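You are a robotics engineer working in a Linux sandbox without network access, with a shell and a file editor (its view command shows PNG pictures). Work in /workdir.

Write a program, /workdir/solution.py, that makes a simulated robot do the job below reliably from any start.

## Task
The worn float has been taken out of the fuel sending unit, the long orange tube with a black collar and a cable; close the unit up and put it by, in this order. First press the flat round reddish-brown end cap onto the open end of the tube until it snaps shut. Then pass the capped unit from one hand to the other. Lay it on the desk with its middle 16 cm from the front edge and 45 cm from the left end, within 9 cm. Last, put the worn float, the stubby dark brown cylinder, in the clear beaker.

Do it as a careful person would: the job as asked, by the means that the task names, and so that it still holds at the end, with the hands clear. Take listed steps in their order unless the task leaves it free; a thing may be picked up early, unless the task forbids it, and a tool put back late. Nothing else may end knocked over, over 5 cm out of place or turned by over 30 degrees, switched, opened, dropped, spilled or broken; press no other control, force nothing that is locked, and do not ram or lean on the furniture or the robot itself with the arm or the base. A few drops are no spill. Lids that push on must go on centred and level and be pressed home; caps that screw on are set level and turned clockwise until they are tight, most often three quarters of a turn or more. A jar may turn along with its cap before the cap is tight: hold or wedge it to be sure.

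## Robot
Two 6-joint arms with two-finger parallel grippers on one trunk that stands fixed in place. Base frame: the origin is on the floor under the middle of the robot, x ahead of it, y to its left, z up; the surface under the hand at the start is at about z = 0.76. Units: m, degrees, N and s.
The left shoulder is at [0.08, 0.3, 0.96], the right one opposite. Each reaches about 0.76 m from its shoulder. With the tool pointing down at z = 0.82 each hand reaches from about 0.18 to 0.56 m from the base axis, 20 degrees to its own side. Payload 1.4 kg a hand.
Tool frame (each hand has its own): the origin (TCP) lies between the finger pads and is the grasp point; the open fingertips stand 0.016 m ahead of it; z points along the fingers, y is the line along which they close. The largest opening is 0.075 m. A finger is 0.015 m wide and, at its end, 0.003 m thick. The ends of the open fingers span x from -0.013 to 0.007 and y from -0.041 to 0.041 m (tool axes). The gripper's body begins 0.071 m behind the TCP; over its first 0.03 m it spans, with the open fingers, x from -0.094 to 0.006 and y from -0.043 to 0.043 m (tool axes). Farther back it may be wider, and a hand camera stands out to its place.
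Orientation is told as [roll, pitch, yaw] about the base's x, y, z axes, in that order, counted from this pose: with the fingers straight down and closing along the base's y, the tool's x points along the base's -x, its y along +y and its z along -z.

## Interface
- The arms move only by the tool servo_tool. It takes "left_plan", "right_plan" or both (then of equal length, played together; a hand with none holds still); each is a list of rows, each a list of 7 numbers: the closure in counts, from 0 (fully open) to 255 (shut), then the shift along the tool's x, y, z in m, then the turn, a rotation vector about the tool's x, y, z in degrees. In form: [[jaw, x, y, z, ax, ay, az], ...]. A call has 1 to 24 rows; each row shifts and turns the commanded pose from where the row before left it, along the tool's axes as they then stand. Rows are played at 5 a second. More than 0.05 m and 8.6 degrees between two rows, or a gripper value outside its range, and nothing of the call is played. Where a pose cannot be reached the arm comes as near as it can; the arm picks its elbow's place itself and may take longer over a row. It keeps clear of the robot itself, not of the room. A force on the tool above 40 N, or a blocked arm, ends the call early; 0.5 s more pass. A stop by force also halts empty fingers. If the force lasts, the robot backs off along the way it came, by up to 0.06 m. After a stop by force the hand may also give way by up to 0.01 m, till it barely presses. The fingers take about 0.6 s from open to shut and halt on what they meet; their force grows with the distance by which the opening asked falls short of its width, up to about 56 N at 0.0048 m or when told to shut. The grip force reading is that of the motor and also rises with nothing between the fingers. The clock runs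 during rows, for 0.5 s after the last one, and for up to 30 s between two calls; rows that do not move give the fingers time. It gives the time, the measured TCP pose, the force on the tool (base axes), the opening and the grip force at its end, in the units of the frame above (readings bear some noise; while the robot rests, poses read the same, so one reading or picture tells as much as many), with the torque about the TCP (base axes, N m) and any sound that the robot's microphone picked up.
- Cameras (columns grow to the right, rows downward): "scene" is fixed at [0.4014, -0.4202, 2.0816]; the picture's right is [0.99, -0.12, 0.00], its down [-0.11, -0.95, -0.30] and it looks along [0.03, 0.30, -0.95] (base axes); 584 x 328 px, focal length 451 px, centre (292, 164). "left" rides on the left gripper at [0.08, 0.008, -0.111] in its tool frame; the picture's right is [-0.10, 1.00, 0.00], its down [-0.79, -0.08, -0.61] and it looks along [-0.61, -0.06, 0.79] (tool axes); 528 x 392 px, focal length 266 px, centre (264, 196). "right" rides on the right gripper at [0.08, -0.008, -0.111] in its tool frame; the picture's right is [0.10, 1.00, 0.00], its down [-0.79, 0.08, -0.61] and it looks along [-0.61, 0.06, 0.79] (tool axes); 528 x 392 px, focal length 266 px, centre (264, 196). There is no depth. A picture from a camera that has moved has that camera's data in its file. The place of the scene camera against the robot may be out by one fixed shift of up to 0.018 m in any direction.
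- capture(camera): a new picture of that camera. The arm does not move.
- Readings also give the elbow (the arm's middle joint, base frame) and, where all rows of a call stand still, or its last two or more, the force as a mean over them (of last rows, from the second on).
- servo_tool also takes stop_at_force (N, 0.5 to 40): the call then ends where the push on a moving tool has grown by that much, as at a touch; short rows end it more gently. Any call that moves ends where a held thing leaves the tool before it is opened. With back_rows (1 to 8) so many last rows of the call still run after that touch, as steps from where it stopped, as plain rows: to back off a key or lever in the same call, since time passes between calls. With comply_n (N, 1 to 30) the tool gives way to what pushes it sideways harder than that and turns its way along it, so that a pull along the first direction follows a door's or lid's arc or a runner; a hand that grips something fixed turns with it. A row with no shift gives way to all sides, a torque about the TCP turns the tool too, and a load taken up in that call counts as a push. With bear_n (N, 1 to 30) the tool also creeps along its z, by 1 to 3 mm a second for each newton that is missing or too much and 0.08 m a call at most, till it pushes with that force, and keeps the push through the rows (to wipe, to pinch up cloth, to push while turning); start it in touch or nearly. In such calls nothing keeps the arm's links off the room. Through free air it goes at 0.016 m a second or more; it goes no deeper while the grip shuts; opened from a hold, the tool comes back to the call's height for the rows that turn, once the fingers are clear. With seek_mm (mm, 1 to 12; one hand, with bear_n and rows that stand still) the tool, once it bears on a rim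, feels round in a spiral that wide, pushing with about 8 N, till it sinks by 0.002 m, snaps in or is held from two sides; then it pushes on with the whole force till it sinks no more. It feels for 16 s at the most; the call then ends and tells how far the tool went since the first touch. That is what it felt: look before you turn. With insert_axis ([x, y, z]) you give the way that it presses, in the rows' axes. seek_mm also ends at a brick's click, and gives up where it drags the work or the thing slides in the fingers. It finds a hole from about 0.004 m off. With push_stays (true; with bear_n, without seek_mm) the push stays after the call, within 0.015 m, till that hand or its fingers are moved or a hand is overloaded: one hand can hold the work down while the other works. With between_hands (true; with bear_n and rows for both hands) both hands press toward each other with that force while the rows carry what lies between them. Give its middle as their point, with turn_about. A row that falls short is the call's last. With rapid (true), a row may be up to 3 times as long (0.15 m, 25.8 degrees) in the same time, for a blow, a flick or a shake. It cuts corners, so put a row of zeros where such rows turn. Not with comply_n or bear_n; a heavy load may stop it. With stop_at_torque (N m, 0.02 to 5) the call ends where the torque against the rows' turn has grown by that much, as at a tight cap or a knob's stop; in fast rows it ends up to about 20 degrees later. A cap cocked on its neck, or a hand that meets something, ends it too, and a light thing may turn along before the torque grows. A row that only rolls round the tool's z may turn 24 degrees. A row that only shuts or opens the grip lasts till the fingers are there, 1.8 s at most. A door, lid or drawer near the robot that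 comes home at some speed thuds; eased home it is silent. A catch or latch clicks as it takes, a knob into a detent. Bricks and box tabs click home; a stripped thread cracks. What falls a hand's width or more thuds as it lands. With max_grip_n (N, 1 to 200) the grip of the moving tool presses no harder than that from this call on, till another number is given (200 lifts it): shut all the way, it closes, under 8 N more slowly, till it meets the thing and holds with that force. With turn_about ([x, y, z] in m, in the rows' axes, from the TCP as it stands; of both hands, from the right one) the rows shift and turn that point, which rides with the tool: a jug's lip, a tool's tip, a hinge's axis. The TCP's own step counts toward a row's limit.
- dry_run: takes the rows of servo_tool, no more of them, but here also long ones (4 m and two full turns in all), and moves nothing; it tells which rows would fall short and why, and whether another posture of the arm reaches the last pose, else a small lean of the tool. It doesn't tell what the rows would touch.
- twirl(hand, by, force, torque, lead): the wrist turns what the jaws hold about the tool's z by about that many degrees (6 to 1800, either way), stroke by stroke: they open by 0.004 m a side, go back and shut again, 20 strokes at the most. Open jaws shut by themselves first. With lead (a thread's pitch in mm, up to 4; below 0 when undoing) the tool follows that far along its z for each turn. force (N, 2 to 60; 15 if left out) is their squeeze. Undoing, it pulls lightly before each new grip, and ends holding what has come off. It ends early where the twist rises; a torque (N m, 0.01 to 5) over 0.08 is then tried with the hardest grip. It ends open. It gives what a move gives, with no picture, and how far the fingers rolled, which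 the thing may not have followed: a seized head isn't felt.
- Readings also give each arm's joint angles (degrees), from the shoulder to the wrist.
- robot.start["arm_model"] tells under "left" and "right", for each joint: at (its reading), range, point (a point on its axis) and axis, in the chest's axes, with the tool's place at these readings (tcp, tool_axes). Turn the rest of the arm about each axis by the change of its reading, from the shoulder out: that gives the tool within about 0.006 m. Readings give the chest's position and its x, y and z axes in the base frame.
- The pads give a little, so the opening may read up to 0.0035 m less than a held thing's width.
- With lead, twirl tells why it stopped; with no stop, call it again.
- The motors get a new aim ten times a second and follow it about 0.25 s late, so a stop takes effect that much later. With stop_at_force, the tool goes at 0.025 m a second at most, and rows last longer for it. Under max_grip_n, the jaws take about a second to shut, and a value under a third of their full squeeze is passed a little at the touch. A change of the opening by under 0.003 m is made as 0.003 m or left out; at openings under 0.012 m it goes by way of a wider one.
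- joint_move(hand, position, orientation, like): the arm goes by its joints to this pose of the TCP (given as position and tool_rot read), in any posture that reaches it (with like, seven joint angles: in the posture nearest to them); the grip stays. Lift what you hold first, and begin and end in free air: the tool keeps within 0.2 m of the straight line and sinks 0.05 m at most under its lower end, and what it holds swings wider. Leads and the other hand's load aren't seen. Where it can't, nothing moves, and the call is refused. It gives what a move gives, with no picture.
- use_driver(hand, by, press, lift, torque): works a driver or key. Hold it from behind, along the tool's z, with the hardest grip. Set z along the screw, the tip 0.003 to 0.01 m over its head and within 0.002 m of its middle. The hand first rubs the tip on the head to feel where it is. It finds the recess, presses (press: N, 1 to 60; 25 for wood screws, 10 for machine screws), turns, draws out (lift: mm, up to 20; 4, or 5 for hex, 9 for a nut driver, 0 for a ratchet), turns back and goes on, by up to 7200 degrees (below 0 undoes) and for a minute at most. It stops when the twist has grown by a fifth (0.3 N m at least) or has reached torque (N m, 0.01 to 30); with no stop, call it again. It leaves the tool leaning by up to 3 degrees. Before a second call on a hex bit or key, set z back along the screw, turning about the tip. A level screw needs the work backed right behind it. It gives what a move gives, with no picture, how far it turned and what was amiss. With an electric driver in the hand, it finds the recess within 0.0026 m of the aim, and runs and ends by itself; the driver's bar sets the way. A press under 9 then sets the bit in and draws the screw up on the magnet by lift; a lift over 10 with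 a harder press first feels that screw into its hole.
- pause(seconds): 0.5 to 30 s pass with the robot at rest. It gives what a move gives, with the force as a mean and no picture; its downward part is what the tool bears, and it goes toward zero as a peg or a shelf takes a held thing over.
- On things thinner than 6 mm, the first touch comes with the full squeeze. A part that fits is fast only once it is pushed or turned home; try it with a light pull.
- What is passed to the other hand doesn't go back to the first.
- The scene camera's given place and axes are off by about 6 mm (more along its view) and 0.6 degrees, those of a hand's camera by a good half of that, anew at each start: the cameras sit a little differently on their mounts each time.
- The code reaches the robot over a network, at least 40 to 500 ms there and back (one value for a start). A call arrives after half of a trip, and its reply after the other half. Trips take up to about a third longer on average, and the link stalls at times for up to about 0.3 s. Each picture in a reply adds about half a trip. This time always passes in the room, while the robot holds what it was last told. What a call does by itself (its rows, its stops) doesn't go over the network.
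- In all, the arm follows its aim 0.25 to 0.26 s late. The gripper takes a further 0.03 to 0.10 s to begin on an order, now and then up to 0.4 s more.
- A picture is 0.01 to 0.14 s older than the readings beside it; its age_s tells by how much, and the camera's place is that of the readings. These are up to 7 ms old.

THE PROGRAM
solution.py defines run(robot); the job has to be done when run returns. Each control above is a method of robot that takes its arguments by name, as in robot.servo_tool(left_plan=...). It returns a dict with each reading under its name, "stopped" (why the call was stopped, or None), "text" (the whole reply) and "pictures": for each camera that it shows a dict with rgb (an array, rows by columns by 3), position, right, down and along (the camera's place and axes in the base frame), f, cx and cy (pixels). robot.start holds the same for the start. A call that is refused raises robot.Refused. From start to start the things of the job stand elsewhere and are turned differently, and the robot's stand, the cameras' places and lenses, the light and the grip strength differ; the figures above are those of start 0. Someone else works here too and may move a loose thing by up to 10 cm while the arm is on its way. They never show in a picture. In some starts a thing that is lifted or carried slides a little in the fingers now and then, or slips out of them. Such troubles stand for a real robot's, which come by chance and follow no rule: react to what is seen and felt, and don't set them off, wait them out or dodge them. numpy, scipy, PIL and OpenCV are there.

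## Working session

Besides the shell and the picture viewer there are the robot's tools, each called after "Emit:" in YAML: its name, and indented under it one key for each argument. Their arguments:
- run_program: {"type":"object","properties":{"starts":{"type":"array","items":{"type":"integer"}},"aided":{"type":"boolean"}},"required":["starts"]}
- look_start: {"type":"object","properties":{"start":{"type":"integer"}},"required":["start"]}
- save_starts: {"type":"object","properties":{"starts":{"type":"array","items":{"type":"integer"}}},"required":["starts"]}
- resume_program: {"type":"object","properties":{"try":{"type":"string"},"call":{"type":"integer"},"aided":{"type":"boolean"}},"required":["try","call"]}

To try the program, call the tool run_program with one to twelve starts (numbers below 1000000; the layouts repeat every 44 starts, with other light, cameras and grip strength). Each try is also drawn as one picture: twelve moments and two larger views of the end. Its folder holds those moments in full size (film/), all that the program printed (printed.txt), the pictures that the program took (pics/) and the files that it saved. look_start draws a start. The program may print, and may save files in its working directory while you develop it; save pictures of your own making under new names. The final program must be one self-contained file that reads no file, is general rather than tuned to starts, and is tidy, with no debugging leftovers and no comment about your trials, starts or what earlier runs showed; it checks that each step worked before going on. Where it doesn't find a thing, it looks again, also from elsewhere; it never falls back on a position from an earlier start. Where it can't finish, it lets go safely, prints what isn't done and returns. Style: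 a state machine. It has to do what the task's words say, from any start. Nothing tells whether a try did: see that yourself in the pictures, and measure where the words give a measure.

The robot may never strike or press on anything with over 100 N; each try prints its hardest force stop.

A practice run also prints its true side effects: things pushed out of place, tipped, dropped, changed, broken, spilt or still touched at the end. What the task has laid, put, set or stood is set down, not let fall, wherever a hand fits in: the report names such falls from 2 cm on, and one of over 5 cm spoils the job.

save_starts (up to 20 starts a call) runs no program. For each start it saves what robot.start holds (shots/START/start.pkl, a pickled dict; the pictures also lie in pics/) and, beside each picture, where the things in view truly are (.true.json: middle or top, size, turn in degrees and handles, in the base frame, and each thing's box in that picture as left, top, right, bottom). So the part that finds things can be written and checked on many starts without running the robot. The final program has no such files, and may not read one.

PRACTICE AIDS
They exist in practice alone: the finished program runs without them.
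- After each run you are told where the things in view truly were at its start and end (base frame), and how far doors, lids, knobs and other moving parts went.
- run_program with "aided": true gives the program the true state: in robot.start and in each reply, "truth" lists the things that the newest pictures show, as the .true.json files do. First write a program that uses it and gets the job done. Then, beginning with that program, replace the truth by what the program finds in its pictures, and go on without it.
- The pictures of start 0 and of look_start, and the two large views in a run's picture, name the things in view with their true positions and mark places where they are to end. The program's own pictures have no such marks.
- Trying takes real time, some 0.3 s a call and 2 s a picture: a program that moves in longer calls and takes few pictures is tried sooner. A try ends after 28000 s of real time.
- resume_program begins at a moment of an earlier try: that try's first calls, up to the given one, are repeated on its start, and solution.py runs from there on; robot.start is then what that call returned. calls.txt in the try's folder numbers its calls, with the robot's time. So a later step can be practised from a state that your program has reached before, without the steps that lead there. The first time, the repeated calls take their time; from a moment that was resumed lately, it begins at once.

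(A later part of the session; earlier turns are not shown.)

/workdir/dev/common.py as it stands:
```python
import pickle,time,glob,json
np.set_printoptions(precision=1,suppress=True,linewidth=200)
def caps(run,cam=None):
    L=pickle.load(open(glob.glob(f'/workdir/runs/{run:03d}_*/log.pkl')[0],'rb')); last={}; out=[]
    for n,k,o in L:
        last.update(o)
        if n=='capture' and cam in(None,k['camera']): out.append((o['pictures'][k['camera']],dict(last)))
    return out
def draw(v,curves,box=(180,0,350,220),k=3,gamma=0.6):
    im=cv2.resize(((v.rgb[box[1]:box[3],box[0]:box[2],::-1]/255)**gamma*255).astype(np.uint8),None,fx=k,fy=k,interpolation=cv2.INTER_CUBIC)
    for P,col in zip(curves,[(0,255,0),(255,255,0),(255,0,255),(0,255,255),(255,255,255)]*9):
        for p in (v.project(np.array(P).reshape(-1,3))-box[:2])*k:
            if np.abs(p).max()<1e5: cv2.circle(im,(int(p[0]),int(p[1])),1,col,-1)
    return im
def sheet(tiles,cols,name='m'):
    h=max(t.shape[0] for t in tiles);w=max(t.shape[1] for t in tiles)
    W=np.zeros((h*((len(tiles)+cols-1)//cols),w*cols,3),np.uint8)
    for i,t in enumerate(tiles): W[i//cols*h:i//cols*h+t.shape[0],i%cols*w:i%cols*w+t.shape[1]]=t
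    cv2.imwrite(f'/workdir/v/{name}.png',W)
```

```bash
cd /workdir && cat src/c_vision.py src/d_finders.py
```

```text
# ---------------------------------------------------------------- pictures

RANDOM = np.random.default_rng(0)


class Sighting(collections.namedtuple("Sighting", "face axis support", defaults=[1.0])):
    """A round thing: the middle of an end face, the axis into its body, and how well a picture bears that out."""

    def in_tool(self, pose):
        return Sighting(pose.to_tool(self.face), self.axis @ pose.axes, self.support)

    def in_room(self, pose):
        return Sighting(pose.to_room(self.face), pose.axes @ self.axis, self.support)

    def at(self, depth):
        return self.face + np.multiply.outer(depth, self.axis)


def sample(image, pixels):
    """Bilinear samples of an image at pixels of any array shape."""
    flat = pixels.reshape(-1, 2).astype(np.float32) - 0.5
    count = len(flat)
    flat = np.concatenate([flat, np.zeros((-count % 1024, 2), np.float32)]).reshape(-1, 1024, 2)
    values = cv2.remap(image, flat, None, cv2.INTER_LINEAR, borderMode=cv2.BORDER_REPLICATE)
    return values.reshape((-1,) + image.shape[2:])[:count].reshape(pixels.shape[:-1] + image.shape[2:])


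class View:
    """A picture with its camera. `clear` is 1 where nothing known stands in the way."""

    def __init__(self, picture):
        self.rgb = np.asarray(picture["rgb"], np.float32)
        self.origin = np.array(picture["position"], float)
        self.axes = np.column_stack([picture["right"], picture["down"], picture["along"]])
        self.focal = float(picture["f"])
        self.centre = np.array([picture["cx"], picture["cy"]], float)
        self.clear = np.zeros(self.rgb.shape[:2], np.float32)
        self.clear[3:-3, 3:-3] = 1
        red, green, blue = np.log(cv2.GaussianBlur(self.rgb, (0, 0), 0.7) + 8).transpose(2, 0, 1)
        self.tone = np.dstack([(red + green + blue) / 3, red - green, green - blue])
        woody = (np.abs(self.tone[..., 1:] - [0.47, 0.55]) < [0.17, 0.25]).all(-1)
        self.wood = np.median(self.tone[woody], 0) if woody.any() else np.array([4.3, 0.47, 0.55])
        self.tensors = {}

    def project(self, points):
        local = (points - self.origin) @ self.axes
        return self.centre + self.focal * local[..., :2] / np.maximum(local[..., 2:], 1e-3)

    def tone_at(self, points):
        """Log brightness, redness and yellowness where points of the room show, over those of the desk's wood."""
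        return sample(self.tone, self.project(points)) - self.wood

    def sees(self, points):
        return sample(self.clear, self.project(points)) > 0.99

    def hide(self, points, margin=2):
        """Mark what lies behind the convex body with these corners as not seen."""
        hull = cv2.convexHull(np.clip(self.project(points), -2000, 2000).astype(np.int32))
        cv2.fillConvexPoly(self.clear, hull, 0)
        cv2.polylines(self.clear, [hull], True, 0, 2 * margin)
        self.tensors = {}

    def hide_hand(self, pose, opening):
        for side in (1, -1):
            self.hide(pose.to_room(finger_points(opening, side)), 1)
        self.hide(pose.to_room(list(itertools.product((-0.094, 0.006), (-0.06, 0.06), (-0.06, -0.1)))))

    def curve(self, points, tangents):
        """Pixels and their normals for points on a curve in the room."""
        pixels = self.project(points)
        along = unit(self.project(points + 1e-4 * tangents) - pixels)
        return pixels, along[..., ::-1] * [1, -1]

    def edge_score(self, curves, blur=1.0):
        """How well curves lie on edges of their own direction, from 0 to 1."""
        if blur not in self.tensors:
            smooth = cv2.GaussianBlur(self.tone * np.float32([1, 2, 1.5]), (0, 0), blur)
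            gx, gy = (cv2.Sobel(smooth, -1, *order, scale=np.hypot(blur, 1) / 8) for order in ((1, 0), (0, 1)))
            self.tensors[blur] = np.dstack([(gx * gx).sum(2), (gx * gy).sum(2), (gy * gy).sum(2), self.clear])
        pixels, normals = self.curve(*curves)
        xx, xy, yy, clear = np.moveaxis(sample(self.tensors[blur], pixels), -1, 0)
        nx, ny = normals[..., 0], normals[..., 1]
        square = np.maximum(xx * nx * nx + 2 * xy * nx * ny + yy * ny * ny, 0)
        edge = np.maximum(np.sqrt(square) - np.sqrt(np.maximum(xx + yy - square, 0)), 0)
        return (clear * edge / (edge + 0.06) + 0.15 * (1 - clear)).mean(-1)

    def line_score(self, curves, blur=1.0):
        """How well curves lie on thin dark lines, from 0 to 1."""
        pixels, normals = self.curve(*curves)
        before, on, after = (sample(self.tone, pixels + way * normals)[..., 0] for way in (-2.5 * blur, 0, 2.5 * blur))
        dip = np.maximum(np.minimum(before, after) - on, 0) * sample(self.clear, pixels)
        return (dip / (dip + 0.06)).mean(-1)


def search(score, spread, count):
    """The parameters, within about `spread` of zero, that maximise score(parameters, blur)."""
    spread = np.asarray(spread, float)

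    def merit(trials, blur):
        flat = trials.reshape(-1, len(spread))
        values = np.concatenate([score(flat[i:i + 300] * spread, blur) for i in range(0, len(flat), 300)])
        return values.reshape(trials.shape[:-1]) - 0.003 * (trials ** 2).sum(-1)

    seeds = RANDOM.normal(size=(count, len(spread)))
    seeds[0] = 0
    values = merit(seeds, 1.5)
    for stage, share in enumerate((1, 0.7, 0.5, 0.35, 0.25, 0.15, 0.1, 0.06, 0.03, 0.03)):
        keep = int(share * count / 120) + 1
        moves = RANDOM.normal(size=(keep, (count // 10 + 40) // keep, len(spread)))
        moves *= 0.3 * 0.85 ** stage * np.exp(RANDOM.uniform(-1.8, 0.8, moves.shape))
        moves[:, 0] = 0
        trials = seeds[np.argsort(-values)[:keep], None] + moves
        values = merit(trials, 1.5 if stage < 3 else 1.0)
        seeds, values = trials[np.arange(keep), values.argmax(1)], values.max(1)
    return seeds[values.argmax()] * spread


def refine(view, curves_of, guess, spread):
    """Pull a model onto the nearest edges. Gives its parameters and the share of its outline that lies on one."""
    params, spread = np.array(guess, float), np.asarray(spread, float)
    offsets = np.arange(-4, 4.01, 0.25)
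    nudges = np.diag(spread * 1e-3)
    for reach in (2.0, 1.5, 1.2, 1.0):
        pixels, normals = view.curve(*curves_of(params))
        sideways = normals[:, None, None, ::-1] * [1, -1] * np.array([-1.0, 0, 1])[:, None]
        profile = sample(view.rgb, pixels[:, None, None] + offsets[:, None, None] * normals[:, None, None] + sideways)
        slope = ndimage.gaussian_filter1d(profile.mean(2), 2.6, axis=1, order=1, mode="nearest") * 4
        slope = np.linalg.norm(slope - 0.5 * slope.mean(-1, keepdims=True), axis=-1)
        before, here, after = slope[:, :-2], slope[:, 1:-1], slope[:, 2:]
        merit = here * (here >= before) * (here > after) * np.exp(-0.5 * (offsets[1:-1] / reach) ** 2)
        pick = (np.arange(len(pixels)), merit.argmax(1))
        gap = offsets[1:-1][pick[1]] + 0.125 * np.clip(
            (after - before)[pick] / np.maximum((2 * here - before - after)[pick], 1e-6), -1, 1)
        clear = sample(view.clear, pixels) > 0.99
        trust = clear * (merit[pick] > 0) * here[pick] ** 2 / (here[pick] ** 2 + 3.0 ** 2)
        jacobian = ((view.project(curves_of(params + nudges)[0]) - pixels) * normals).sum(-1).T * 1e3
        step = np.zeros(len(params))
        for _ in range(5):
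            miss = gap - jacobian @ step
            weight = trust / (1 + (miss / (0.6 * reach)) ** 2) ** 2
            step = np.linalg.solve(jacobian.T * weight @ jacobian + 0.5 * np.eye(len(params)),
                                   jacobian.T @ (weight * gap) - 0.5 * params / spread)
        params += step * spread
    return params, ((np.abs(miss) < 0.8) & (trust > 0.25)).sum() / max(clear.sum(), 0.3 * len(clear))


class Cylinder:
    """Outline of a cylinder. Each of its `rings` is (radius, depth, number of points, share that shows)."""

    def __init__(self, radius, length, rings, side_points, flare=0.0, far_end=True):
        self.radius, self.length, self.flare = radius, length, flare
        self.rings, self.side_points, self.far_end = rings, side_points, far_end

    def outline(self, eye, face, axis):
        """Points and tangents of the edges that show from `eye`."""
        face, axis = face[..., None, :], axis[..., None, :]
        depth = ((eye - face) * axis).sum(-1, keepdims=True)
        offset = eye - face - axis * depth
        distance = np.linalg.norm(offset, axis=-1, keepdims=True) + 1e-9
        near = offset / distance
        side = np.cross(axis, near)
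        limb = np.arccos(np.clip((self.radius + self.flare * depth) / distance, -0.999, 0.999))
        parts = []

        def arc(middle, radius, angles):
            cos, sin = np.cos(angles), np.sin(angles)
            parts.append((middle + radius * (cos * near + sin * side), cos * side - sin * near))

        for radius, sunk, count, share in self.rings:
            arc(face + sunk * axis, radius, share * np.linspace(-np.pi, np.pi, count, endpoint=False)[:, None])
        steps = (np.arange(self.side_points)[:, None] + 0.5) / self.side_points * self.length
        for sign in (1, -1):
            outward = np.cos(limb) * near + sign * np.sin(limb) * side
            line = face + self.radius * outward + steps * (axis + self.flare * outward)
            parts.append((line, np.broadcast_to(axis + self.flare * outward, line.shape)))
        if self.far_end:
            arc(face + self.length * axis, self.radius + self.flare * self.length,
                limb * np.linspace(-0.97, 0.97, 30)[:, None])
        return tuple(np.concatenate(part, -2) for part in zip(*parts))

    def fit(self, view, guess, shift, depth, lean, tries=3):
        """Find it within about `shift` across the view, `depth` along it and `lean` degrees of a guess."""
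        face, axis, _ = guess
        ways = basis(unit(face - view.origin))
        spread = np.r_[shift, shift, depth, np.radians([lean, lean])]

        def placed(params):
            return face + params[..., :3] @ ways, unit(axis + params[..., 3:] @ basis(axis)[:2])

        def curves_of(params):
            return self.outline(view.origin, *placed(params))

        def score(params, blur):
            return view.edge_score(curves_of(params), blur) + self.colour_score(view, *placed(params))

        best = Sighting(face, axis, 0.0)
        for _ in range(tries):
            params, support = refine(view, curves_of, search(score, spread, 6000), spread)
            best = max(best, Sighting(*placed(params), support), key=lambda found: found.support)
            if best.support > 0.8:
                break
        return best

    def colour_score(self, view, face, axis):
        return 0

    def corners(self, sighting):
        return np.vstack([circle(sighting.at(depth), self.radius + self.flare * depth, sighting.axis)
                          for depth in (0, self.length)])


def measure_mount(view, pose, opening):
    """By how much a hand's camera is off its given place, told from where it sees the fingertips."""
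    edges = (((0.006, 0.0028, -0.001), (0.006, 0.0078, -0.026), 16), ((0.006, 0.0008, 0), (0.006, 0.0016, 0), 3),
             ((0.005, 0, 0), (-0.006, 0, 0), 6), ((-0.006, 0, 0), (-0.03, 0, -0.027), 14))
    points, tangents = [], []
    for side, (first, last, count) in itertools.product((1, -1), edges):
        line = pose.to_room((np.linspace(first, last, count) + [0, opening / 2, FINGERTIP_Z]) * [1, side, 1])
        points += list(line)
        tangents += [unit(line[-1] - line[0])] * count

    def curves_of(shift):
        return np.array(points) + shift[..., None, :] @ pose.axes.T, np.array(tangents)

    spread = [0.003] * 3
    shift = search(lambda trials, blur: view.edge_score(curves_of(trials), blur), spread, 2000)
    return refine(view, curves_of, shift, spread)


# ---------------------------------------------------------------- finding things

def likeness(tone, tint, spread):
    return np.exp(-0.5 * (((tone - tint) / spread) ** 2).sum(-1))


class Plan:
    """A view redrawn from straight above, as if all that it shows lay at one height."""

    def __init__(self, view, middle, height, extent, cell=0.002):
        steps = np.arange(-extent, extent, cell)
        grid = np.meshgrid(middle[0] + steps, middle[1] + steps, [height], indexing="ij")
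        self.points, self.cell = np.concatenate(grid, -1), cell
        self.tone = view.tone_at(self.points)
        self.seen = view.sees(self.points)

    def woodiness(self):
        """1 on the desk, also where the light glares on it, and 0 beside it."""
        return np.clip(np.maximum((self.tone[..., 1] + 0.26) / 0.12, (self.tone[..., 0] - 0.5) / 0.2), 0, 1)

    def blobs(self, likeness, radius):
        def mean_within(reach):
            cells = int(reach / self.cell)
            disc = cv2.getStructuringElement(cv2.MORPH_ELLIPSE, (2 * cells + 1,) * 2)
            return cv2.filter2D(likeness, -1, disc / disc.sum())
        return mean_within(0.85 * radius) - 1.2 * mean_within(2.6 * radius)

    def rings(self, radius):
        brightness = np.where(self.seen, self.tone[..., 0], np.nan).astype(np.float32)
        brightness = cv2.GaussianBlur(brightness, (0, 0), 0.7)
        total = 0
        for way in circle(np.zeros(3), 1, count=28)[:, :2]:
            inner, on, outer = (np.roll(brightness, np.round(way * (radius / self.cell + step)).astype(int), (0, 1))
                                for step in (-3, 0, 3))
            dip = np.fmax(np.minimum(inner, outer) - on, 0)
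            total += dip / (dip + 0.03) / 28
        return total

    def peaks(self, score, least, count):
        """The best places, as (score, point)."""
        tops = (score == ndimage.maximum_filter(score, int(0.04 / self.cell))) & (score > least)
        return sorted(zip(score[tops], self.points[tops]), key=lambda peak: -peak[0])[:count]


class Standing:
    """A round thing that stands on the desk."""

    def find(self, view, middle, extent):
        """Its best sighting within `extent` of a point in a close view, or None."""
        sightings = [self.confirm(view, guess) for guess in self.guesses(view, middle, extent)]
        sightings = [found for found in sightings if found and abs(found.face[2] - self.top) < 0.035]
        return max(sightings, key=lambda found: found.support, default=None)


class Solid(Standing):
    """A short cylinder of one tint."""

    def __init__(self, name, shape, tint):
        self.name, self.shape, self.tint = name, shape, np.array(tint)
        self.top, self.radius = DESK_Z + shape.length, shape.radius + shape.flare * shape.length

    def guesses(self, view, middle, extent):
        plan = Plan(view, middle, self.top, extent)
        tinted = likeness(plan.tone, self.tint, (0.45, 0.09, 0.13)) * plan.seen
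        return [point for _, point in plan.peaks(plan.blobs(tinted, self.shape.radius), 0.2, 4)]

    def confirm(self, view, guess):
        distance = np.linalg.norm(guess - view.origin)
        found = self.shape.fit(view, Sighting(guess, -UP), 0.003 + self.shape.length / 6, 0.07 * distance, 4, 2)
        tint = np.median(view.tone_at(circle(found.face, 0.65 * self.shape.radius)), 0)
        return found if found.support > 0.68 and (np.abs(tint - self.tint)[1:] < (0.13, 0.2)).all() else None


class Beaker(Standing):
    """The clear beaker, told by the thin dark line of its rim and by its greyish foot."""

    name, top, radius = "beaker", DESK_Z + 0.094, 0.0342
    tint, foot_radius, foot_depth = (-0.03, -0.155, -0.26), 0.029, 0.087

    def guesses(self, view, middle, extent):
        rim, foot = (Plan(view, middle, self.top - depth, extent) for depth in (0, self.foot_depth))
        score = np.max([rim.rings(self.radius * scale) for scale in (0.88, 0.94, 1, 1.06, 1.12)], 0)
        grey = foot.blobs(likeness(foot.tone, self.tint, (0.25, 0.06, 0.1)) * foot.seen, self.foot_radius)
        return [point for _, point in rim.peaks(score + 0.7 * ndimage.maximum_filter(grey, 7), 0.35, 4)]

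    def confirm(self, view, guess):
        ways, ring = basis(unit(guess - view.origin)), circle(np.zeros(3), 1, count=64)

        def placed(params):
            return guess + params[..., :3] @ ways, unit(params[..., 3:] @ np.eye(3)[:2] - UP)

        def rim_and_foot(params, blur):
            face, axis = (part[..., None, :] for part in placed(params))
            spokes = unit(np.cross(axis, ring))
            foot = view.tone_at(face + self.foot_depth * axis + 0.85 * self.foot_radius * spokes[..., ::4, :])
            return (view.line_score((face + self.radius * spokes, np.cross(axis, spokes)), blur),
                    0.3 * likeness(foot, self.tint, (0.3, 0.08, 0.13)).mean(-1))

        spread = [0.005, 0.005, 0.06 * np.linalg.norm(guess - view.origin), 0.06, 0.06]
        params = search(lambda trials, blur: sum(rim_and_foot(trials, blur)), spread, 6000)
        rim, foot = rim_and_foot(params, 1.0)
        return Sighting(*placed(params), rim + foot) if rim > 0.33 and foot > 0.17 else None


class Tube(Cylinder):
    """The unit's tube, placed by where it leaves the black collar."""

    def colour_score(self, view, face, axis):
        def blackness(points):
            return np.clip((-view.tone_at(points)[..., 1] - 0.1) / 0.2, 0, 1)

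        side = unit(np.cross(axis, view.origin - face))
        near = np.cross(side, axis)
        ways = np.array([np.cos(angle) * near + np.sin(angle) * side for angle in (-0.7, 0, 0.7)])
        collar, tube = face - 0.004 * axis + 0.03 * ways, face + 0.014 * axis + TUBE_RADIUS * ways
        return 0.15 * (blackness(collar) - blackness(tube)).mean(0)


class Mouth(Cylinder):
    """The tube's open end: a reddish rim round a darker hole."""

    def colour_score(self, view, face, axis):
        spokes = unit(np.cross(axis[:, None], circle(np.zeros(3), 1, axis[0], 10)))
        hole, rim, _ = tones = [view.tone_at(face[:, None] + radius * spokes) for radius in (0.0165, 0.0204, 0.026)]
        red = [np.clip((tone[..., 1] + 0.38) / 0.15, 0, 1) for tone in tones]
        return 0.1 * (2 * np.clip((rim - hole)[..., 0] / 0.25, -1, 1) + red[0] + red[1] - red[2]).mean(-1)

    def centred_on_hole(self, view, found):
        """Highlights shift the outer edges, so the distance is taken from the edge of the hole alone."""
        spokes = circle(np.zeros(3), BORE_RADIUS, found.axis, 96)
        offset, support = refine(view, lambda shift: (found.face + shift[..., None, :] + spokes,
                                                    np.cross(found.axis, spokes)), np.zeros(3), [0.008] * 3)
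        return found._replace(face=found.face + offset) if support > 0.85 and np.linalg.norm(offset) < 0.008 else found


CAP = Solid("cap", Cylinder(0.0202, 0.0098, [(0.0202, 0, 48, 1), (0.0039, -0.0008, 12, 1)], 3, flare=0.21),
            (0.05, -0.04, -0.3))
FLOAT = Solid("float", Cylinder(0.016, 0.03, [(0.016, 0, 48, 1)], 12), (-0.15, -0.24, -0.34))
BEAKER = Beaker()
MOUTH = Mouth(TUBE_RADIUS, 0.10, [(TUBE_RADIUS, 0, 20, 1), (BORE_RADIUS, 0, 72, 1)], 26, far_end=False)
TUBE = Tube(TUBE_RADIUS, TUBE_LENGTH, [(TUBE_RADIUS, 0, 30, 0.42), (COLLAR_RADIUS, 0.005, 48, 0.7)], 60)


def find_unit(view, middle, extent):
    """The unit as it lies on the desk: where the tube leaves the collar, and the way from there to its end."""
    plan = Plan(view, middle, DESK_Z + 0.04, extent, 0.003)
    black = likeness(plan.tone, (-0.7, -0.42, -0.45), (0.6, 0.14, 0.22)) * plan.seen
    axes = np.array([heading(azimuth, -3) for azimuth in np.arange(0, 360, 1.5)])
    starts = 0.033 * axes + np.linspace(-0.009, 0.009, 7)[:, None, None] * np.cross(UP, axes)
    trials = []
    for darkness, collar in plan.peaks(plan.blobs(black, 0.033), 0.15, 8):
        body = view.tone_at(collar + axes[:, None] * np.linspace(0.05, 0.28, 12)[:, None])
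        score = view.edge_score(TUBE.outline(view.origin, collar + starts, axes), 1.5)
        score = score * (body[..., 1] > -0.25).mean(-1) + 0.2 * darkness
        offset, way = np.unravel_index(score.argmax(), score.shape)
        trials.append((score.max(), collar + starts[offset, way], axes[way]))
    if not trials:
        return None
    _, face, axis = max(trials, key=lambda trial: trial[0])
    if np.linalg.norm(face - view.origin) > 0.7:
        return TUBE.fit(view, Sighting(face, axis), 0.006, 0.001, 1.0, 1)
    return TUBE.fit(view, Sighting(face + 0.02 * axis, axis), 0.014, 0.025, 4)


def find_edge(plan, azimuths, within=True):
    """The strongest straight edge of the desk whose inward side faces one of these ways: inward, offset, length."""
    wood = cv2.GaussianBlur(plan.woodiness(), (0, 0), 1.5)
    slope = np.stack(np.gradient(wood), -1)
    used = ndimage.binary_erosion(plan.seen, iterations=4) & (np.linalg.norm(slope, axis=-1) > 0.02) & within
    slope, points = slope[used], plan.points[used]
    best = (None, 0.0, 0.0)
    for inward in map(heading, azimuths):
        votes = np.maximum(slope @ inward[:2] - 2 * np.abs(slope @ [inward[1], -inward[0]]), 0)
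        counts, offsets = np.histogram(points @ inward, np.arange(-1.5, 1.5, plan.cell), weights=votes)
        lengths = np.convolve(counts, [0.5, 0.9, 1, 1.1, 1, 0.9, 0.5], "same") * plan.cell
        if lengths.max() > best[2]:
            best = (inward, offsets[lengths.argmax()] + plan.cell / 2, lengths.max())
    return best
```

```bash
cd /workdir && cat src/e_job.py src/y_debug.py
```

```text
# ---------------------------------------------------------------- the job

TIPS = np.array([-0.002, 0.0, FINGERTIP_Z])
TUBE_SEAT = np.array([0.0, 0.0, -0.007])
LEFT_GRIP, RIGHT_GRIP = 0.06, 0.11
UNIT_MIDDLE = TUBE_LENGTH - UNIT_LENGTH / 2
TRAVEL_Z = 0.92


def backed_off(pose, gap):
    return pose.shifted(-gap * pose.axes[:, 2])


def cheapest(options, possible, what):
    """The first of the (cost, option) pairs, by cost, that is possible."""
    for _, option in sorted(options, key=lambda pair: pair[0]):
        if possible(option):
            return option
    raise Setback(f"no pose is within reach for {what}")


class Job:
    """The state machine: each state does one step, checks it, and gives the next state."""

    def __init__(self, robot):
        self.rig = Rig(robot)
        self.left, self.right = self.rig.left, self.rig.right
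        self.desk = self.goal = None
        self.places = {}
        self.unit = None
        self.in_hand = {}

    # -------- moving about

    def travel(self, arm, goal, height=TRAVEL_Z):
        """Up, across and down."""
        def raised(pose):
            return pose.shifted(UP * max(height - pose.position[2], 0))
        arm.move(raised(arm.aim), raised(goal), goal)

    def park(self, *arms):
        """Swing arms aside, out of the scene camera's view of the desk."""
        plans = {}
        for arm in arms:
            reach = (arm.aim.position - arm.shoulder) * [1, 1, 0]
            rise = max(TRAVEL_Z + 0.03 - arm.aim.position[2], 0)
            unfolded = arm.aim.shifted(rise * UP + unit(reach) * max(0.27 - np.linalg.norm(reach), 0))
            aside = heading(55 * np.sign(arm.shoulder[1]))
            goals = unfolded, Pose(arm.shoulder * [1, 1, 0] + 0.28 * aside + 0.96 * UP, tool_axes(aside, 0))
            plans[arm] = [row for goal in goals for row in arm.rows_to(goal, arm.count_to(goal, 1))]
        self.rig.play(plans)

    def clearance(self, points, *ignored):
        """The least distance of points from the things that stand on the desk."""
        posts = [(place, thing.radius, thing.top) for thing, place in self.places.items() if thing not in ignored]
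        if self.unit and TUBE not in ignored:
            posts += [(place, 0.03, DESK_Z + 0.07) for place in self.unit.at(np.arange(-0.1, TUBE_LENGTH, 0.03))]
        return min((np.maximum(np.linalg.norm((points - place)[:, :2], axis=1) - radius, points[:, 2] - top).min()
                    for place, radius, top in posts), default=1.0)

    def axes_over(self, arm, thing, anchor, opening):
        """How to hold the hand so that it gets at a thing and keeps clear of the others."""
        place, body, options = self.places[thing], hand_points(opening), []
        for swing, lean in itertools.product(range(-90, 91, 15), (10, 21, 30, 40, 50)):
            pose = Pose.placing(anchor, place, tool_axes(heading(arm.outward(place) + swing), lean))
            swept = np.vstack([backed_off(pose, gap).to_room(body) for gap in np.linspace(0, 0.14, 8)])
            tightness = max(0.02 - self.clearance(swept, thing), 0)
            options.append((abs(swing) / 90 + abs(lean - 21) / 12 + 150 * tightness, pose))
        return cheapest(options, lambda pose: arm.reaches(pose, backed_off(pose, 0.14)), "the " + thing.name).axes

    # -------- looking for things

    def wide_views(self, arm):
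        """Views of the desk: the scene camera's, then the hand's from several places."""
        self.park(arm)
        yield self.rig.look()
        for swing in (30, 5, -20, -45):
            way = heading(swing * np.sign(arm.shoulder[1]))
            arm.move(Pose(arm.shoulder * [1, 1, 0] + 0.33 * way + 1.02 * UP, tool_axes(way, 15)), rest=1)
            yield arm.look()

    def hints(self, arm, thing):
        if thing in self.places:
            yield self.places[thing]
        for view in self.wide_views(arm):
            yield from self.guesses(view, thing)[:2]

    def guesses(self, view, thing):
        """Places on the near part of the desk where a view seems to show a thing, the likeliest first."""
        return [point for point in thing.guesses(view, self.desk.to_room([0.6, 0.0, 0]), 0.45)
                if -0.03 < self.desk.to_tool(point)[1] < 0.38]

    def close_in(self, arm, thing, anchor, gaps, load=None):
        """Go toward a thing along the fingers, looking anew at each gap. Gives the pose with `anchor` on its top."""
        for self.places[thing] in self.hints(arm, thing):
            for _ in range(4):
                axes = self.axes_over(arm, thing, anchor, arm.opening)
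                for gap in gaps:
                    stage = backed_off(Pose.placing(anchor, self.places[thing], axes), gap)
                    self.travel(arm, stage) if gap == gaps[0] else arm.settle(stage, 0.004, 2)
                    view = arm.look()
                    if load:
                        view.hide(load.shape.corners(self.in_hand[arm].in_room(arm.pose)))
                    found = thing.find(view, self.places[thing], 0.16)
                    note('close', thing.name, gap, found, found and (found.face - self.places[thing]) * 1e3)  #D
                    settled = found and np.linalg.norm(found.face - self.places[thing]) < 0.01 + 0.2 * gap
                    if found:
                        self.places[thing] = found.face
                    if not settled:
                        arm.move(backed_off(arm.aim, gaps[0] - gap))
                        break
                else:
                    return Pose.placing(anchor, found.face, axes)
                if not found and gap == gaps[0]:
                    break
        self.places.pop(thing, None)
        raise Setback(f"the {thing.name} is nowhere to be seen")

    def see_unit_in(self, arm, shift=0.005, lean=6):
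        """Look how the unit lies in a hand."""
        if not arm.holds(2 * TUBE_RADIUS):
            raise Setback(f"the unit is not in the {arm.side} hand")
        found = TUBE.fit(arm.look(), self.in_hand[arm].in_room(arm.pose), shift, shift, lean)
        note('unit in', arm.side, found.in_tool(arm.pose), np.degrees(np.arcsin(found.axis[2])))  #D
        if found.support > 0.5:
            self.in_hand[arm] = found.in_tool(arm.pose)
        return self.in_hand[arm]

    def holding_unit(self, arm, depth, point, forward, roll):
        """The pose of a hand that brings the tube, `depth` from its collar, to a point, the collar lying `forward`."""
        held = self.in_hand[arm]
        return Pose.placing(held.at(depth), point, tool_axes(forward, -np.degrees(np.arcsin(held.axis[2])), roll))

    # -------- states

    def survey(self):
        for arm in (self.left, self.right):
            arm.calibrate()
        self.park(self.left, self.right)
        scene = self.rig.look()
        plan = Plan(scene, [0.42, 0.0], DESK_Z, 0.9, 0.004)
        inward, front, _ = find_edge(plan, np.arange(-70, 70, 0.5))
        depth = plan.points @ inward - front
        rightward, left_end, length = find_edge(plan, [azimuth_of(inward) - 90], (depth > 0) & (depth < 0.7))
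        self.desk = Pose(inward * front + rightward * left_end + DESK_Z * UP, np.column_stack([rightward, inward, UP]))
        self.goal = self.desk.to_room([GOAL_FROM_LEFT, GOAL_FROM_FRONT, 0])
        self.unit = find_unit(scene, self.goal, 0.5)
        for thing in (CAP, FLOAT, BEAKER):
            for self.places[thing] in self.guesses(scene, thing)[:1]:
                pass
        note('goal', self.goal, length, self.unit, [(t.name, p) for t, p in self.places.items()])  #D
        return self.take_cap

    def take_cap(self):
        arm = self.right
        arm.open(0.064)
        grip = self.close_in(arm, CAP, TIPS, (0.14, 0.06, 0.018))
        arm.settle(grip, 0.0015)
        arm.move(arm.aim.shifted(-0.012 * UP), pace=0.15)
        note('touch', (arm.pose.position - grip.position) * 1e3)  #D
        arm.shut(20)
        arm.shut()
        self.in_hand[arm] = Sighting(self.places[CAP], -UP).in_tool(arm.pose)
        arm.move(arm.aim.shifted(0.025 * UP), pace=0.4)
        arm.move(backed_off(arm.aim, 0.14))
        found = CAP.shape.fit(arm.look(), self.in_hand[arm].in_room(arm.pose), 0.003, 0.003, 4)
        note('cap in hand', arm.opening, self.in_hand[arm], found.in_tool(arm.pose))  #D
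        if not arm.holds(2 * CAP.radius):
            raise Setback("the cap did not come up")
        self.in_hand[arm] = found.in_tool(arm.pose)
        del self.places[CAP]
        self.travel(arm, Pose([0.36, -0.14, 1.02], tool_axes(heading(40), 70)))
        return self.take_unit

    def take_unit(self):
        arm = self.left
        arm.open()

        def grip_with(lean, roll):
            return Pose.placing(TUBE_SEAT, self.unit.at(LEFT_GRIP), tool_axes(-self.unit.axis, lean, roll))

        options = [(abs(lean - 12) / 5 + abs(roll - 15) / 10, (lean, roll))
                   for lean in (6, 12, 17, 22, 26) for roll in (-15, 0, 15, 25)]
        hold = cheapest(options, lambda hold: arm.reaches(grip_with(*hold), backed_off(grip_with(*hold), 0.1)), "the unit")
        for gap in (0.15, 0.07, 0.03):
            stage = backed_off(grip_with(*hold), gap)
            self.travel(arm, stage) if gap > 0.1 else arm.settle(stage, 0.004, 2)
            found = TUBE.fit(arm.look(), self.unit, 0.003 + 0.06 * gap, 0.003 + 0.06 * gap, 4)
            note('unit', hold, gap, found, (found.face - self.unit.face) * 1e3)  #D
            self.unit = found
        arm.settle(grip_with(*hold), 0.002, 3)
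        arm.shut(20)
        arm.shut()
        self.in_hand[arm], self.unit = self.unit.in_tool(arm.pose), None
        arm.move(arm.aim.shifted(0.13 * UP), pace=0.5)
        self.see_unit_in(arm)
        return self.brace_unit

    def brace_unit(self):
        arm = self.left
        mouth, azimuth, slope = np.array([0.38, 0.075, 0.976]), 60, 33
        self.mouth = Sighting(mouth, heading(azimuth, -slope))
        seat = self.mouth.at(TUBE_LENGTH - LEFT_GRIP)
        braced = self.holding_unit(arm, LEFT_GRIP, seat, heading(azimuth, -slope - 8), 10)
        note('brace reach', arm.reaches(braced))  #D
        arm.move(braced.shifted(0.06 * UP), pace=0.6)
        arm.settle(braced, 0.004, 2, pace=0.3)
        held = self.see_unit_in(arm).in_room(arm.pose)
        note('mouth by left', held.at(TUBE_LENGTH), -held.axis)  #D
        return self.press_cap

    def see_joint(self, shift, lean, cap_too):
        arm = self.right
        view, cap = arm.look(), self.in_hand[arm].in_room(arm.pose)
        if cap_too:
            found = CAP.shape.fit(view, cap, 0.002, 0.002, 2)
            if found.support > 0.7:
                cap, self.in_hand[arm] = found, found.in_tool(arm.pose)
            note('cap', found.in_tool(arm.pose))  #D
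        view.hide(CAP.shape.corners(cap))
        found = MOUTH.fit(view, self.mouth, shift, shift, lean)
        F = np.array([arm.pose.axes[:, 1], unit(np.cross(arm.pose.axes[:, 1], cap.axis)), cap.axis])[[1, 0, 2]]  #D
        note('mouth', found, 'moved', (F @ (found.face - self.mouth.face) * 1e3).round(1), 'off', (F @ (found.face - cap.at(CAP.shape.length)) * 1e3).round(1), np.degrees(F @ found.axis)[:2].round(1))  #D
        self.mouth = found

    def press_cap(self):
        left, right = self.left, self.right
        axes = tool_axes(heading(azimuth_of(self.mouth.axis)), 78)
        for gap, doubt in ((0.07, 0.018), (0.03, 0.006), (0.014, 0.003), (0.004, 0.002)):
            cap = self.in_hand[right]
            axes = turn_between(axes @ cap.axis, self.mouth.axis) @ axes
            goal = Pose.placing(cap.at(CAP.shape.length), self.mouth.at(-gap), axes)
            right.settle(goal, 0.001 + 0.05 * gap, 5)
            note('settled', gap, (right.pose.position - goal.position) * 1e3)  #D
            if gap < 0.02:
                right.trim(goal.position, self.mouth.axis)
                note('trimmed', (right.pose.position - goal.position) * 1e3)  #D
            self.see_joint(doubt, 2 + 200 * doubt, gap > 0.02)
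        relaxed, self.rig.heard = {arm: arm.aim for arm in (left, right)}, ""
        for force in range(3, 33, 3):
            aims = {left: left.pushing(relaxed[left], -force * self.mouth.axis),
                    right: right.pushing(relaxed[right], force * self.mouth.axis)}
            self.rig.play({arm: arm.rows_to(aim, 3) for arm, aim in aims.items()}, 1)
            note('push', force, left.pose.position, right.pose.position, self.rig.heard)  #D
            if "snap" in self.rig.heard:
                break
        right.look()  #D
        self.rig.play({arm: arm.rows_to(arm.pose, 6) for arm in (left, right)})
        if "snap" not in self.rig.heard:
            raise Setback("the cap did not snap")
        right.open()
        right.move(right.aim.shifted(-0.06 * self.mouth.axis), pace=0.5)
        right.look()
        return self.hand_over

    def hand_over(self):
        left, right = self.left, self.right
        seat, forward = np.array([0.46, 0.07, 0.97]), heading(10)
        waiting = backed_off(Pose(seat - 0.05 * forward, tool_axes(forward, 22, -67)), 0.17)
        right.move(right.aim.shifted(0.12 * heading(-70)), waiting)
        self.see_unit_in(left)
        left.move(left.aim.shifted(0.06 * UP), self.holding_unit(left, LEFT_GRIP, seat, forward, 45), pace=0.6)
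        tube = self.see_unit_in(left).in_room(left.pose)
        depth = (left.pose.position - tube.face) @ tube.axis + RIGHT_GRIP - LEFT_GRIP

        def grip():
            return Pose.placing(TUBE_SEAT, tube.at(depth), tool_axes(-tube.axis, 22, -67))

        for gap in (0.09, 0.045):
            right.settle(backed_off(grip(), gap), 0.004, 2)
            found = TUBE.fit(right.look(), tube, 0.1 * gap, 0.1 * gap, 5)
            note('unit by right', gap, found, (found.face - tube.face) * 1e3)  #D
            tube = found
        right.settle(grip(), 0.002, 3, pace=0.5)
        right.shut(20)
        right.shut()
        self.rig.look(), left.look()  #D
        if not right.holds(2 * TUBE_RADIUS):
            raise Setback("the right hand missed the unit")
        self.in_hand[right] = tube.in_tool(right.pose)
        left.open()
        left.move(backed_off(left.aim, 0.1), pace=0.5)
        self.park(left)
        return self.lay_unit

    def lay_unit(self):
        arm = self.right
        self.see_unit_in(arm)
        forward = heading(10)
        seat = self.goal - forward * (RIGHT_GRIP - UNIT_MIDDLE) + 0.031 * UP
        arm.move(self.holding_unit(arm, RIGHT_GRIP, seat + 0.16 * UP, forward, -60),
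                 self.holding_unit(arm, RIGHT_GRIP, seat + 0.06 * UP, forward, -30), pace=0.6)
        self.see_unit_in(arm)
        down = self.holding_unit(arm, RIGHT_GRIP, seat, heading(10, -2), -30)
        arm.settle(down.shifted(0.012 * UP), 0.004, 2, pace=0.4)
        for _ in range(4):
            arm.move(arm.aim.shifted(-0.008 * UP), pace=0.2)
            note('lower', arm.pose.position - down.position, self.rig.reading['right_contact_force'])  #D
        arm.open(0.056)
        arm.move(backed_off(arm.aim, 0.15), pace=0.6)
        self.park(arm)
        self.unit = find_unit(self.rig.look(), self.goal, 0.4)
        note('laid', self.unit, self.unit.at(UNIT_MIDDLE) - self.goal)  #D
        return self.take_float

    def take_float(self):
        arm = self.right
        arm.open(0.052)
        grip = self.close_in(arm, FLOAT, TIPS, (0.14, 0.06, 0.018))
        arm.settle(grip.shifted(-0.008 * UP), 0.0015, 5)
        arm.shut(30)
        self.in_hand[arm] = Sighting(self.places[FLOAT], -UP).in_tool(arm.pose)
        arm.move(arm.aim.shifted(0.02 * UP), pace=0.4)
        arm.move(backed_off(arm.aim, 0.14))
        found = FLOAT.shape.fit(arm.look(), self.in_hand[arm].in_room(arm.pose), 0.003, 0.003, 4)
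        note('float in hand', arm.opening, self.in_hand[arm], found.in_tool(arm.pose))  #D
        if not arm.holds(2 * FLOAT.radius):
            raise Setback("the float did not come up")
        self.in_hand[arm] = found.in_tool(arm.pose)
        del self.places[FLOAT]
        return self.put_float

    def put_float(self):
        arm = self.right
        over = self.close_in(arm, BEAKER, TIPS, (0.11, 0.05), load=FLOAT)
        arm.settle(over.shifted(0.035 * UP), 0.003, 2)
        arm.settle(over.shifted(-0.008 * UP), 0.0015, 4, pace=0.4)
        arm.settle(over.shifted(-0.022 * UP), 0.002, 2, pace=0.2)
        arm.look()  #D
        arm.open(2 * FLOAT.radius + 0.004)
        arm.move(arm.aim.shifted(0.08 * UP), pace=0.4)
        arm.look()  #D
        self.park(arm)
        return None


def run(robot):
    job = Job(robot)
    state = job.survey
    while state:
        TAG[0] = state.__name__; note('STATE', state.__name__)  #D
        try:
            state = state()
        except Setback as setback:
            print(setback)
            return


import pickle
np.set_printoptions(precision=4,suppress=True,linewidth=200)
LOG=[]; NOTES=[]; TAG=['']; RIG=[]
def fmt(x):
    if isinstance(x,Sighting): return f'<{(x.face*1e3).round(1)} {x.axis.round(3)} {x.support:.2f}>'
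    return str(x.round(3) if isinstance(x,np.ndarray) and np.abs(x).max()<1.3 else x.round(1) if isinstance(x,np.ndarray) else round(x,4) if isinstance(x,float) else x)
def note(*a): NOTES.append(' '.join((f'[{len(LOG)-1}] '+' '.join(map(fmt,a))).split()))
def truth(o):
    t=o.get('truth') or []; t=t['things'] if isinstance(t,dict) else t
    return {x['name']:x for x in t}
class Spy:
    def __init__(s,r): s.r=r; s.start=r.start; s.Refused=r.Refused; LOG.append(('start',{},r.start,''))
    def __getattr__(s,n):
        def f(**k):
            o=getattr(s.r,n)(**k); LOG.append((n,k,o,TAG[0]))
            x=[l for l in o['text'].splitlines() if not l.startswith(('left_','right_','chest','clock','left joints','right joints','taken'))]
            if x: note('TEXT',x)
            return o
        return f
_run=run
def run(robot):
    try: _run(Spy(robot))
    finally: pickle.dump(LOG,open('log.pkl','wb')); pickle.dump(FITS,open('fits.pkl','wb')); open('notes.txt','w').write('\n'.join(NOTES)+'\n')
FITS=[]
_fit=Cylinder.fit
def _spy_fit(self,view,guess,*a):
    f=_fit(self,view,guess,*a)
    name='CAP' if self is CAP.shape else 'FLOAT' if self is FLOAT.shape else 'MOUTH' if self is MOUTH else 'TUBE'
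    FITS.append((len(LOG)-1,name,view.project(self.outline(view.origin,f.face,f.axis)[0]),tuple(f),tuple(guess),a,view.clear.astype(bool)))
    return f
Cylinder.fit=_spy_fit
```

```bash
cd /workdir && ls runs runs/023 runs/024 runs/025 | head -80; cat dev/lib.py dev/show.py dev/tr.py; cat src/x_test.py
```

```text
runs:
004_start21
005_start0
006_start0
007_start0
008_start0
009_start0
010_start0
011_start0
012_start0
013_start0
014_start0
015_start0
016_start0
017_start0
018_start0
019_start0
020_start0
021_start1
021_start13
021_start17
021_start21
021_start29
021_start33
021_start37
021_start5
022_start0
023_start0
024_start1
024_start2
024_start3
024_start4
024_start5
024_start6
024_start7
024_start8
025_start21
import os
for _f in ('a_geometry','b_robot','c_vision','d_finders'):
    if os.path.exists(f'/workdir/src/{_f}.py'): exec(compile(open(f'/workdir/src/{_f}.py').read(),_f,'exec'))
exec(open('/workdir/dev/common.py').read())
np.set_printoptions(precision=3,suppress=True,linewidth=200)
def truth(o):
    t=o.get('truth') or []; t=t['things'] if isinstance(t,dict) else t
    return {x['name']:x for x in t}
def pose_of(o,side):
    return Pose(o[side+'_position'],Rotation.from_euler('xyz',o[side+'_tool_rot'],degrees=True).as_matrix()@FINGERS_DOWN)
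def shot(s):
    o=pickle.load(open(f'/workdir/shots/{s}/start.pkl','rb')); T={}
    for f in glob.glob(f'/workdir/shots/{s}/pics/*.true.json')+glob.glob(f'/workdir/shots/{s}/*.true.json'): T.update(truth({'truth':json.load(open(f))}))
    return o,T
def views(path):
    L=pickle.load(open(glob.glob(f'/workdir/runs/{path}/log.pkl')[0],'rb')); last={}; T={}
    for i,(n,k,o,t) in enumerate(L):
        last.update(o); T.update(truth(o))
        if n=='capture':
            c=k['camera']; v=View(o['pictures'][c]); v.tag=t; v.cam=c; v.T=dict(T); v.call=i; v.reading=dict(last); v.picture=o['pictures'][c]
            if c!='scene': v.pose=pose_of(last,c); v.opening=last[c+'_grip_width']; v.hide_hand(v.pose,v.opening)
            yield v
def mounts(path):
    o=pickle.load(open(glob.glob(f'/workdir/runs/{path}/log.pkl')[0],'rb'))[0][2]
    return {c:measure_mount(View(o['pictures'][c]),pose_of(o,c),o[c+'_grip_width'])[0] for c in('left','right')}
def cviews(path):
    m=mounts(path)
    for v in views(path):
        if v.cam!='scene': v.origin-=v.pose.axes@m[v.cam]
        yield v
def fits(path,name):
    F=pickle.load(open(glob.glob(f'/workdir/runs/{path}/fits.pkl')[0],'rb')); V={v.call:v for v in cviews(path)}
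    for f in F:
        if f[1]==name and f[0] in V:
            v=V[f[0]]; v.clear=f[6].astype(np.float32); v.tensors={}
            yield v,Sighting(*f[3]),Sighting(*f[4]),f[5]
import sys,pickle,glob,cv2,numpy as np,os
# show.py cols x0 y0 x1 y1 k run:call,call ...
cols,x0,y0,x1,y1=map(int,sys.argv[1:6]); k=float(sys.argv[6]); T=[]
for spec in sys.argv[7:]:
    run,calls=spec.split(':'); d=glob.glob(f'/workdir/runs/{run}')[0]; L=pickle.load(open(d+'/log.pkl','rb'))
    F=pickle.load(open(d+'/fits.pkl','rb')) if os.path.exists(d+'/fits.pkl') else []
    for c in map(int,calls.split(',')):
        rgb=L[c][2]['pictures'][L[c][1]['camera']]['rgb'][y0:y1,x0:x1,::-1]/255
        im=cv2.resize((np.clip(rgb/np.percentile(rgb,97),0,1)**0.65*235).astype(np.uint8),None,fx=k,fy=k,interpolation=cv2.INTER_CUBIC if k>1 else cv2.INTER_AREA)
        for f in F:
            if f[0]==c:
                for p in (f[2][::2]-[x0,y0])*k:
                    if np.abs(p).max()<1e4: cv2.circle(im,(int(p[0]),int(p[1])),1,{'CAP':(0,255,0),'FLOAT':(0,255,255),'MOUTH':(255,255,0),'TUBE':(255,255,0)}[f[1]],-1)
        cv2.putText(im,f'{run}:{c}',(2,12),0,0.4,(0,255,0)); T.append(im)
h=max(t.shape[0] for t in T);w=max(t.shape[1] for t in T);W=np.zeros((h*((len(T)+cols-1)//cols),w*cols,3),np.uint8)
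for i,t in enumerate(T): W[i//cols*h:i//cols*h+t.shape[0],i%cols*w:i%cols*w+t.shape[1]]=t
cv2.imwrite('/workdir/v/m.png',W)
import sys,pickle,glob,numpy as np
d=glob.glob(f'/workdir/runs/{sys.argv[1]}')[0]; L=pickle.load(open(d+'/log.pkl','rb'))
for i in range(len(L))[int(sys.argv[3]):int(sys.argv[4]) or None]:
    n,k,o,t=L[i]
    for h in {'l':['left'],'r':['right'],'b':['left','right']}[sys.argv[2]]:
        if h+'_position' in o:
            P=np.array(k.get(h+'_plan',[[0]*7])); print(i,h[0],len(P),int(P[-1,0]),(P[:,1:4].sum(0)*1e3).round().astype(int),(np.array(o[h+'_position'])*1e3).round(1),o[h+'_grip_width'],np.round(o[h+'_contact_force']).astype(int),np.delete(np.round(o[h+'_joint angles']),2).astype(int))
def run(robot):
    rig=Rig(robot); L,R=rig.left,rig.right
    def dev(t):
        for a in(L,R): s,r=a.sent.step_to(a.pose); note(t,a.side,s*1e3,r,rig.reading['clock'])
    ways={}
    for arm in (L,R):
        reach = (arm.aim.position - arm.shoulder) * [1, 1, 0]
        unfolded = arm.aim.shifted(max(0.95 - arm.aim.position[2], 0) * UP + unit(reach) * max(0.27 - np.linalg.norm(reach), 0))
        aside = heading(55 * np.sign(arm.shoulder[1]))
        ways[arm] = unfolded, Pose(arm.shoulder * [1, 1, 0] + 0.28 * aside + 0.96 * UP, tool_axes(aside, 0))
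    try: rig.move(ways)
    except Setback as e: note(e)
    dev('park'); rig.look()
    R.move(R.aim.shifted([0.05,0.05,0])); dev('moved')
    R.restart_here(); dev('restart')
    R.move(R.aim.shifted([0,0,0.03])); dev('up')
    R.move(R.aim.shifted([0,0,-0.03])); dev('down')
    R.weight=4; R.restart_here(); dev('restart w')
    R.weight=0; R.move(R.aim.shifted([0,0,0.03])); dev('up')ls: cannot access 'runs/023': No such file or directory
ls: cannot access 'runs/024': No such file or directory
ls: cannot access 'runs/025': No such file or directory
```

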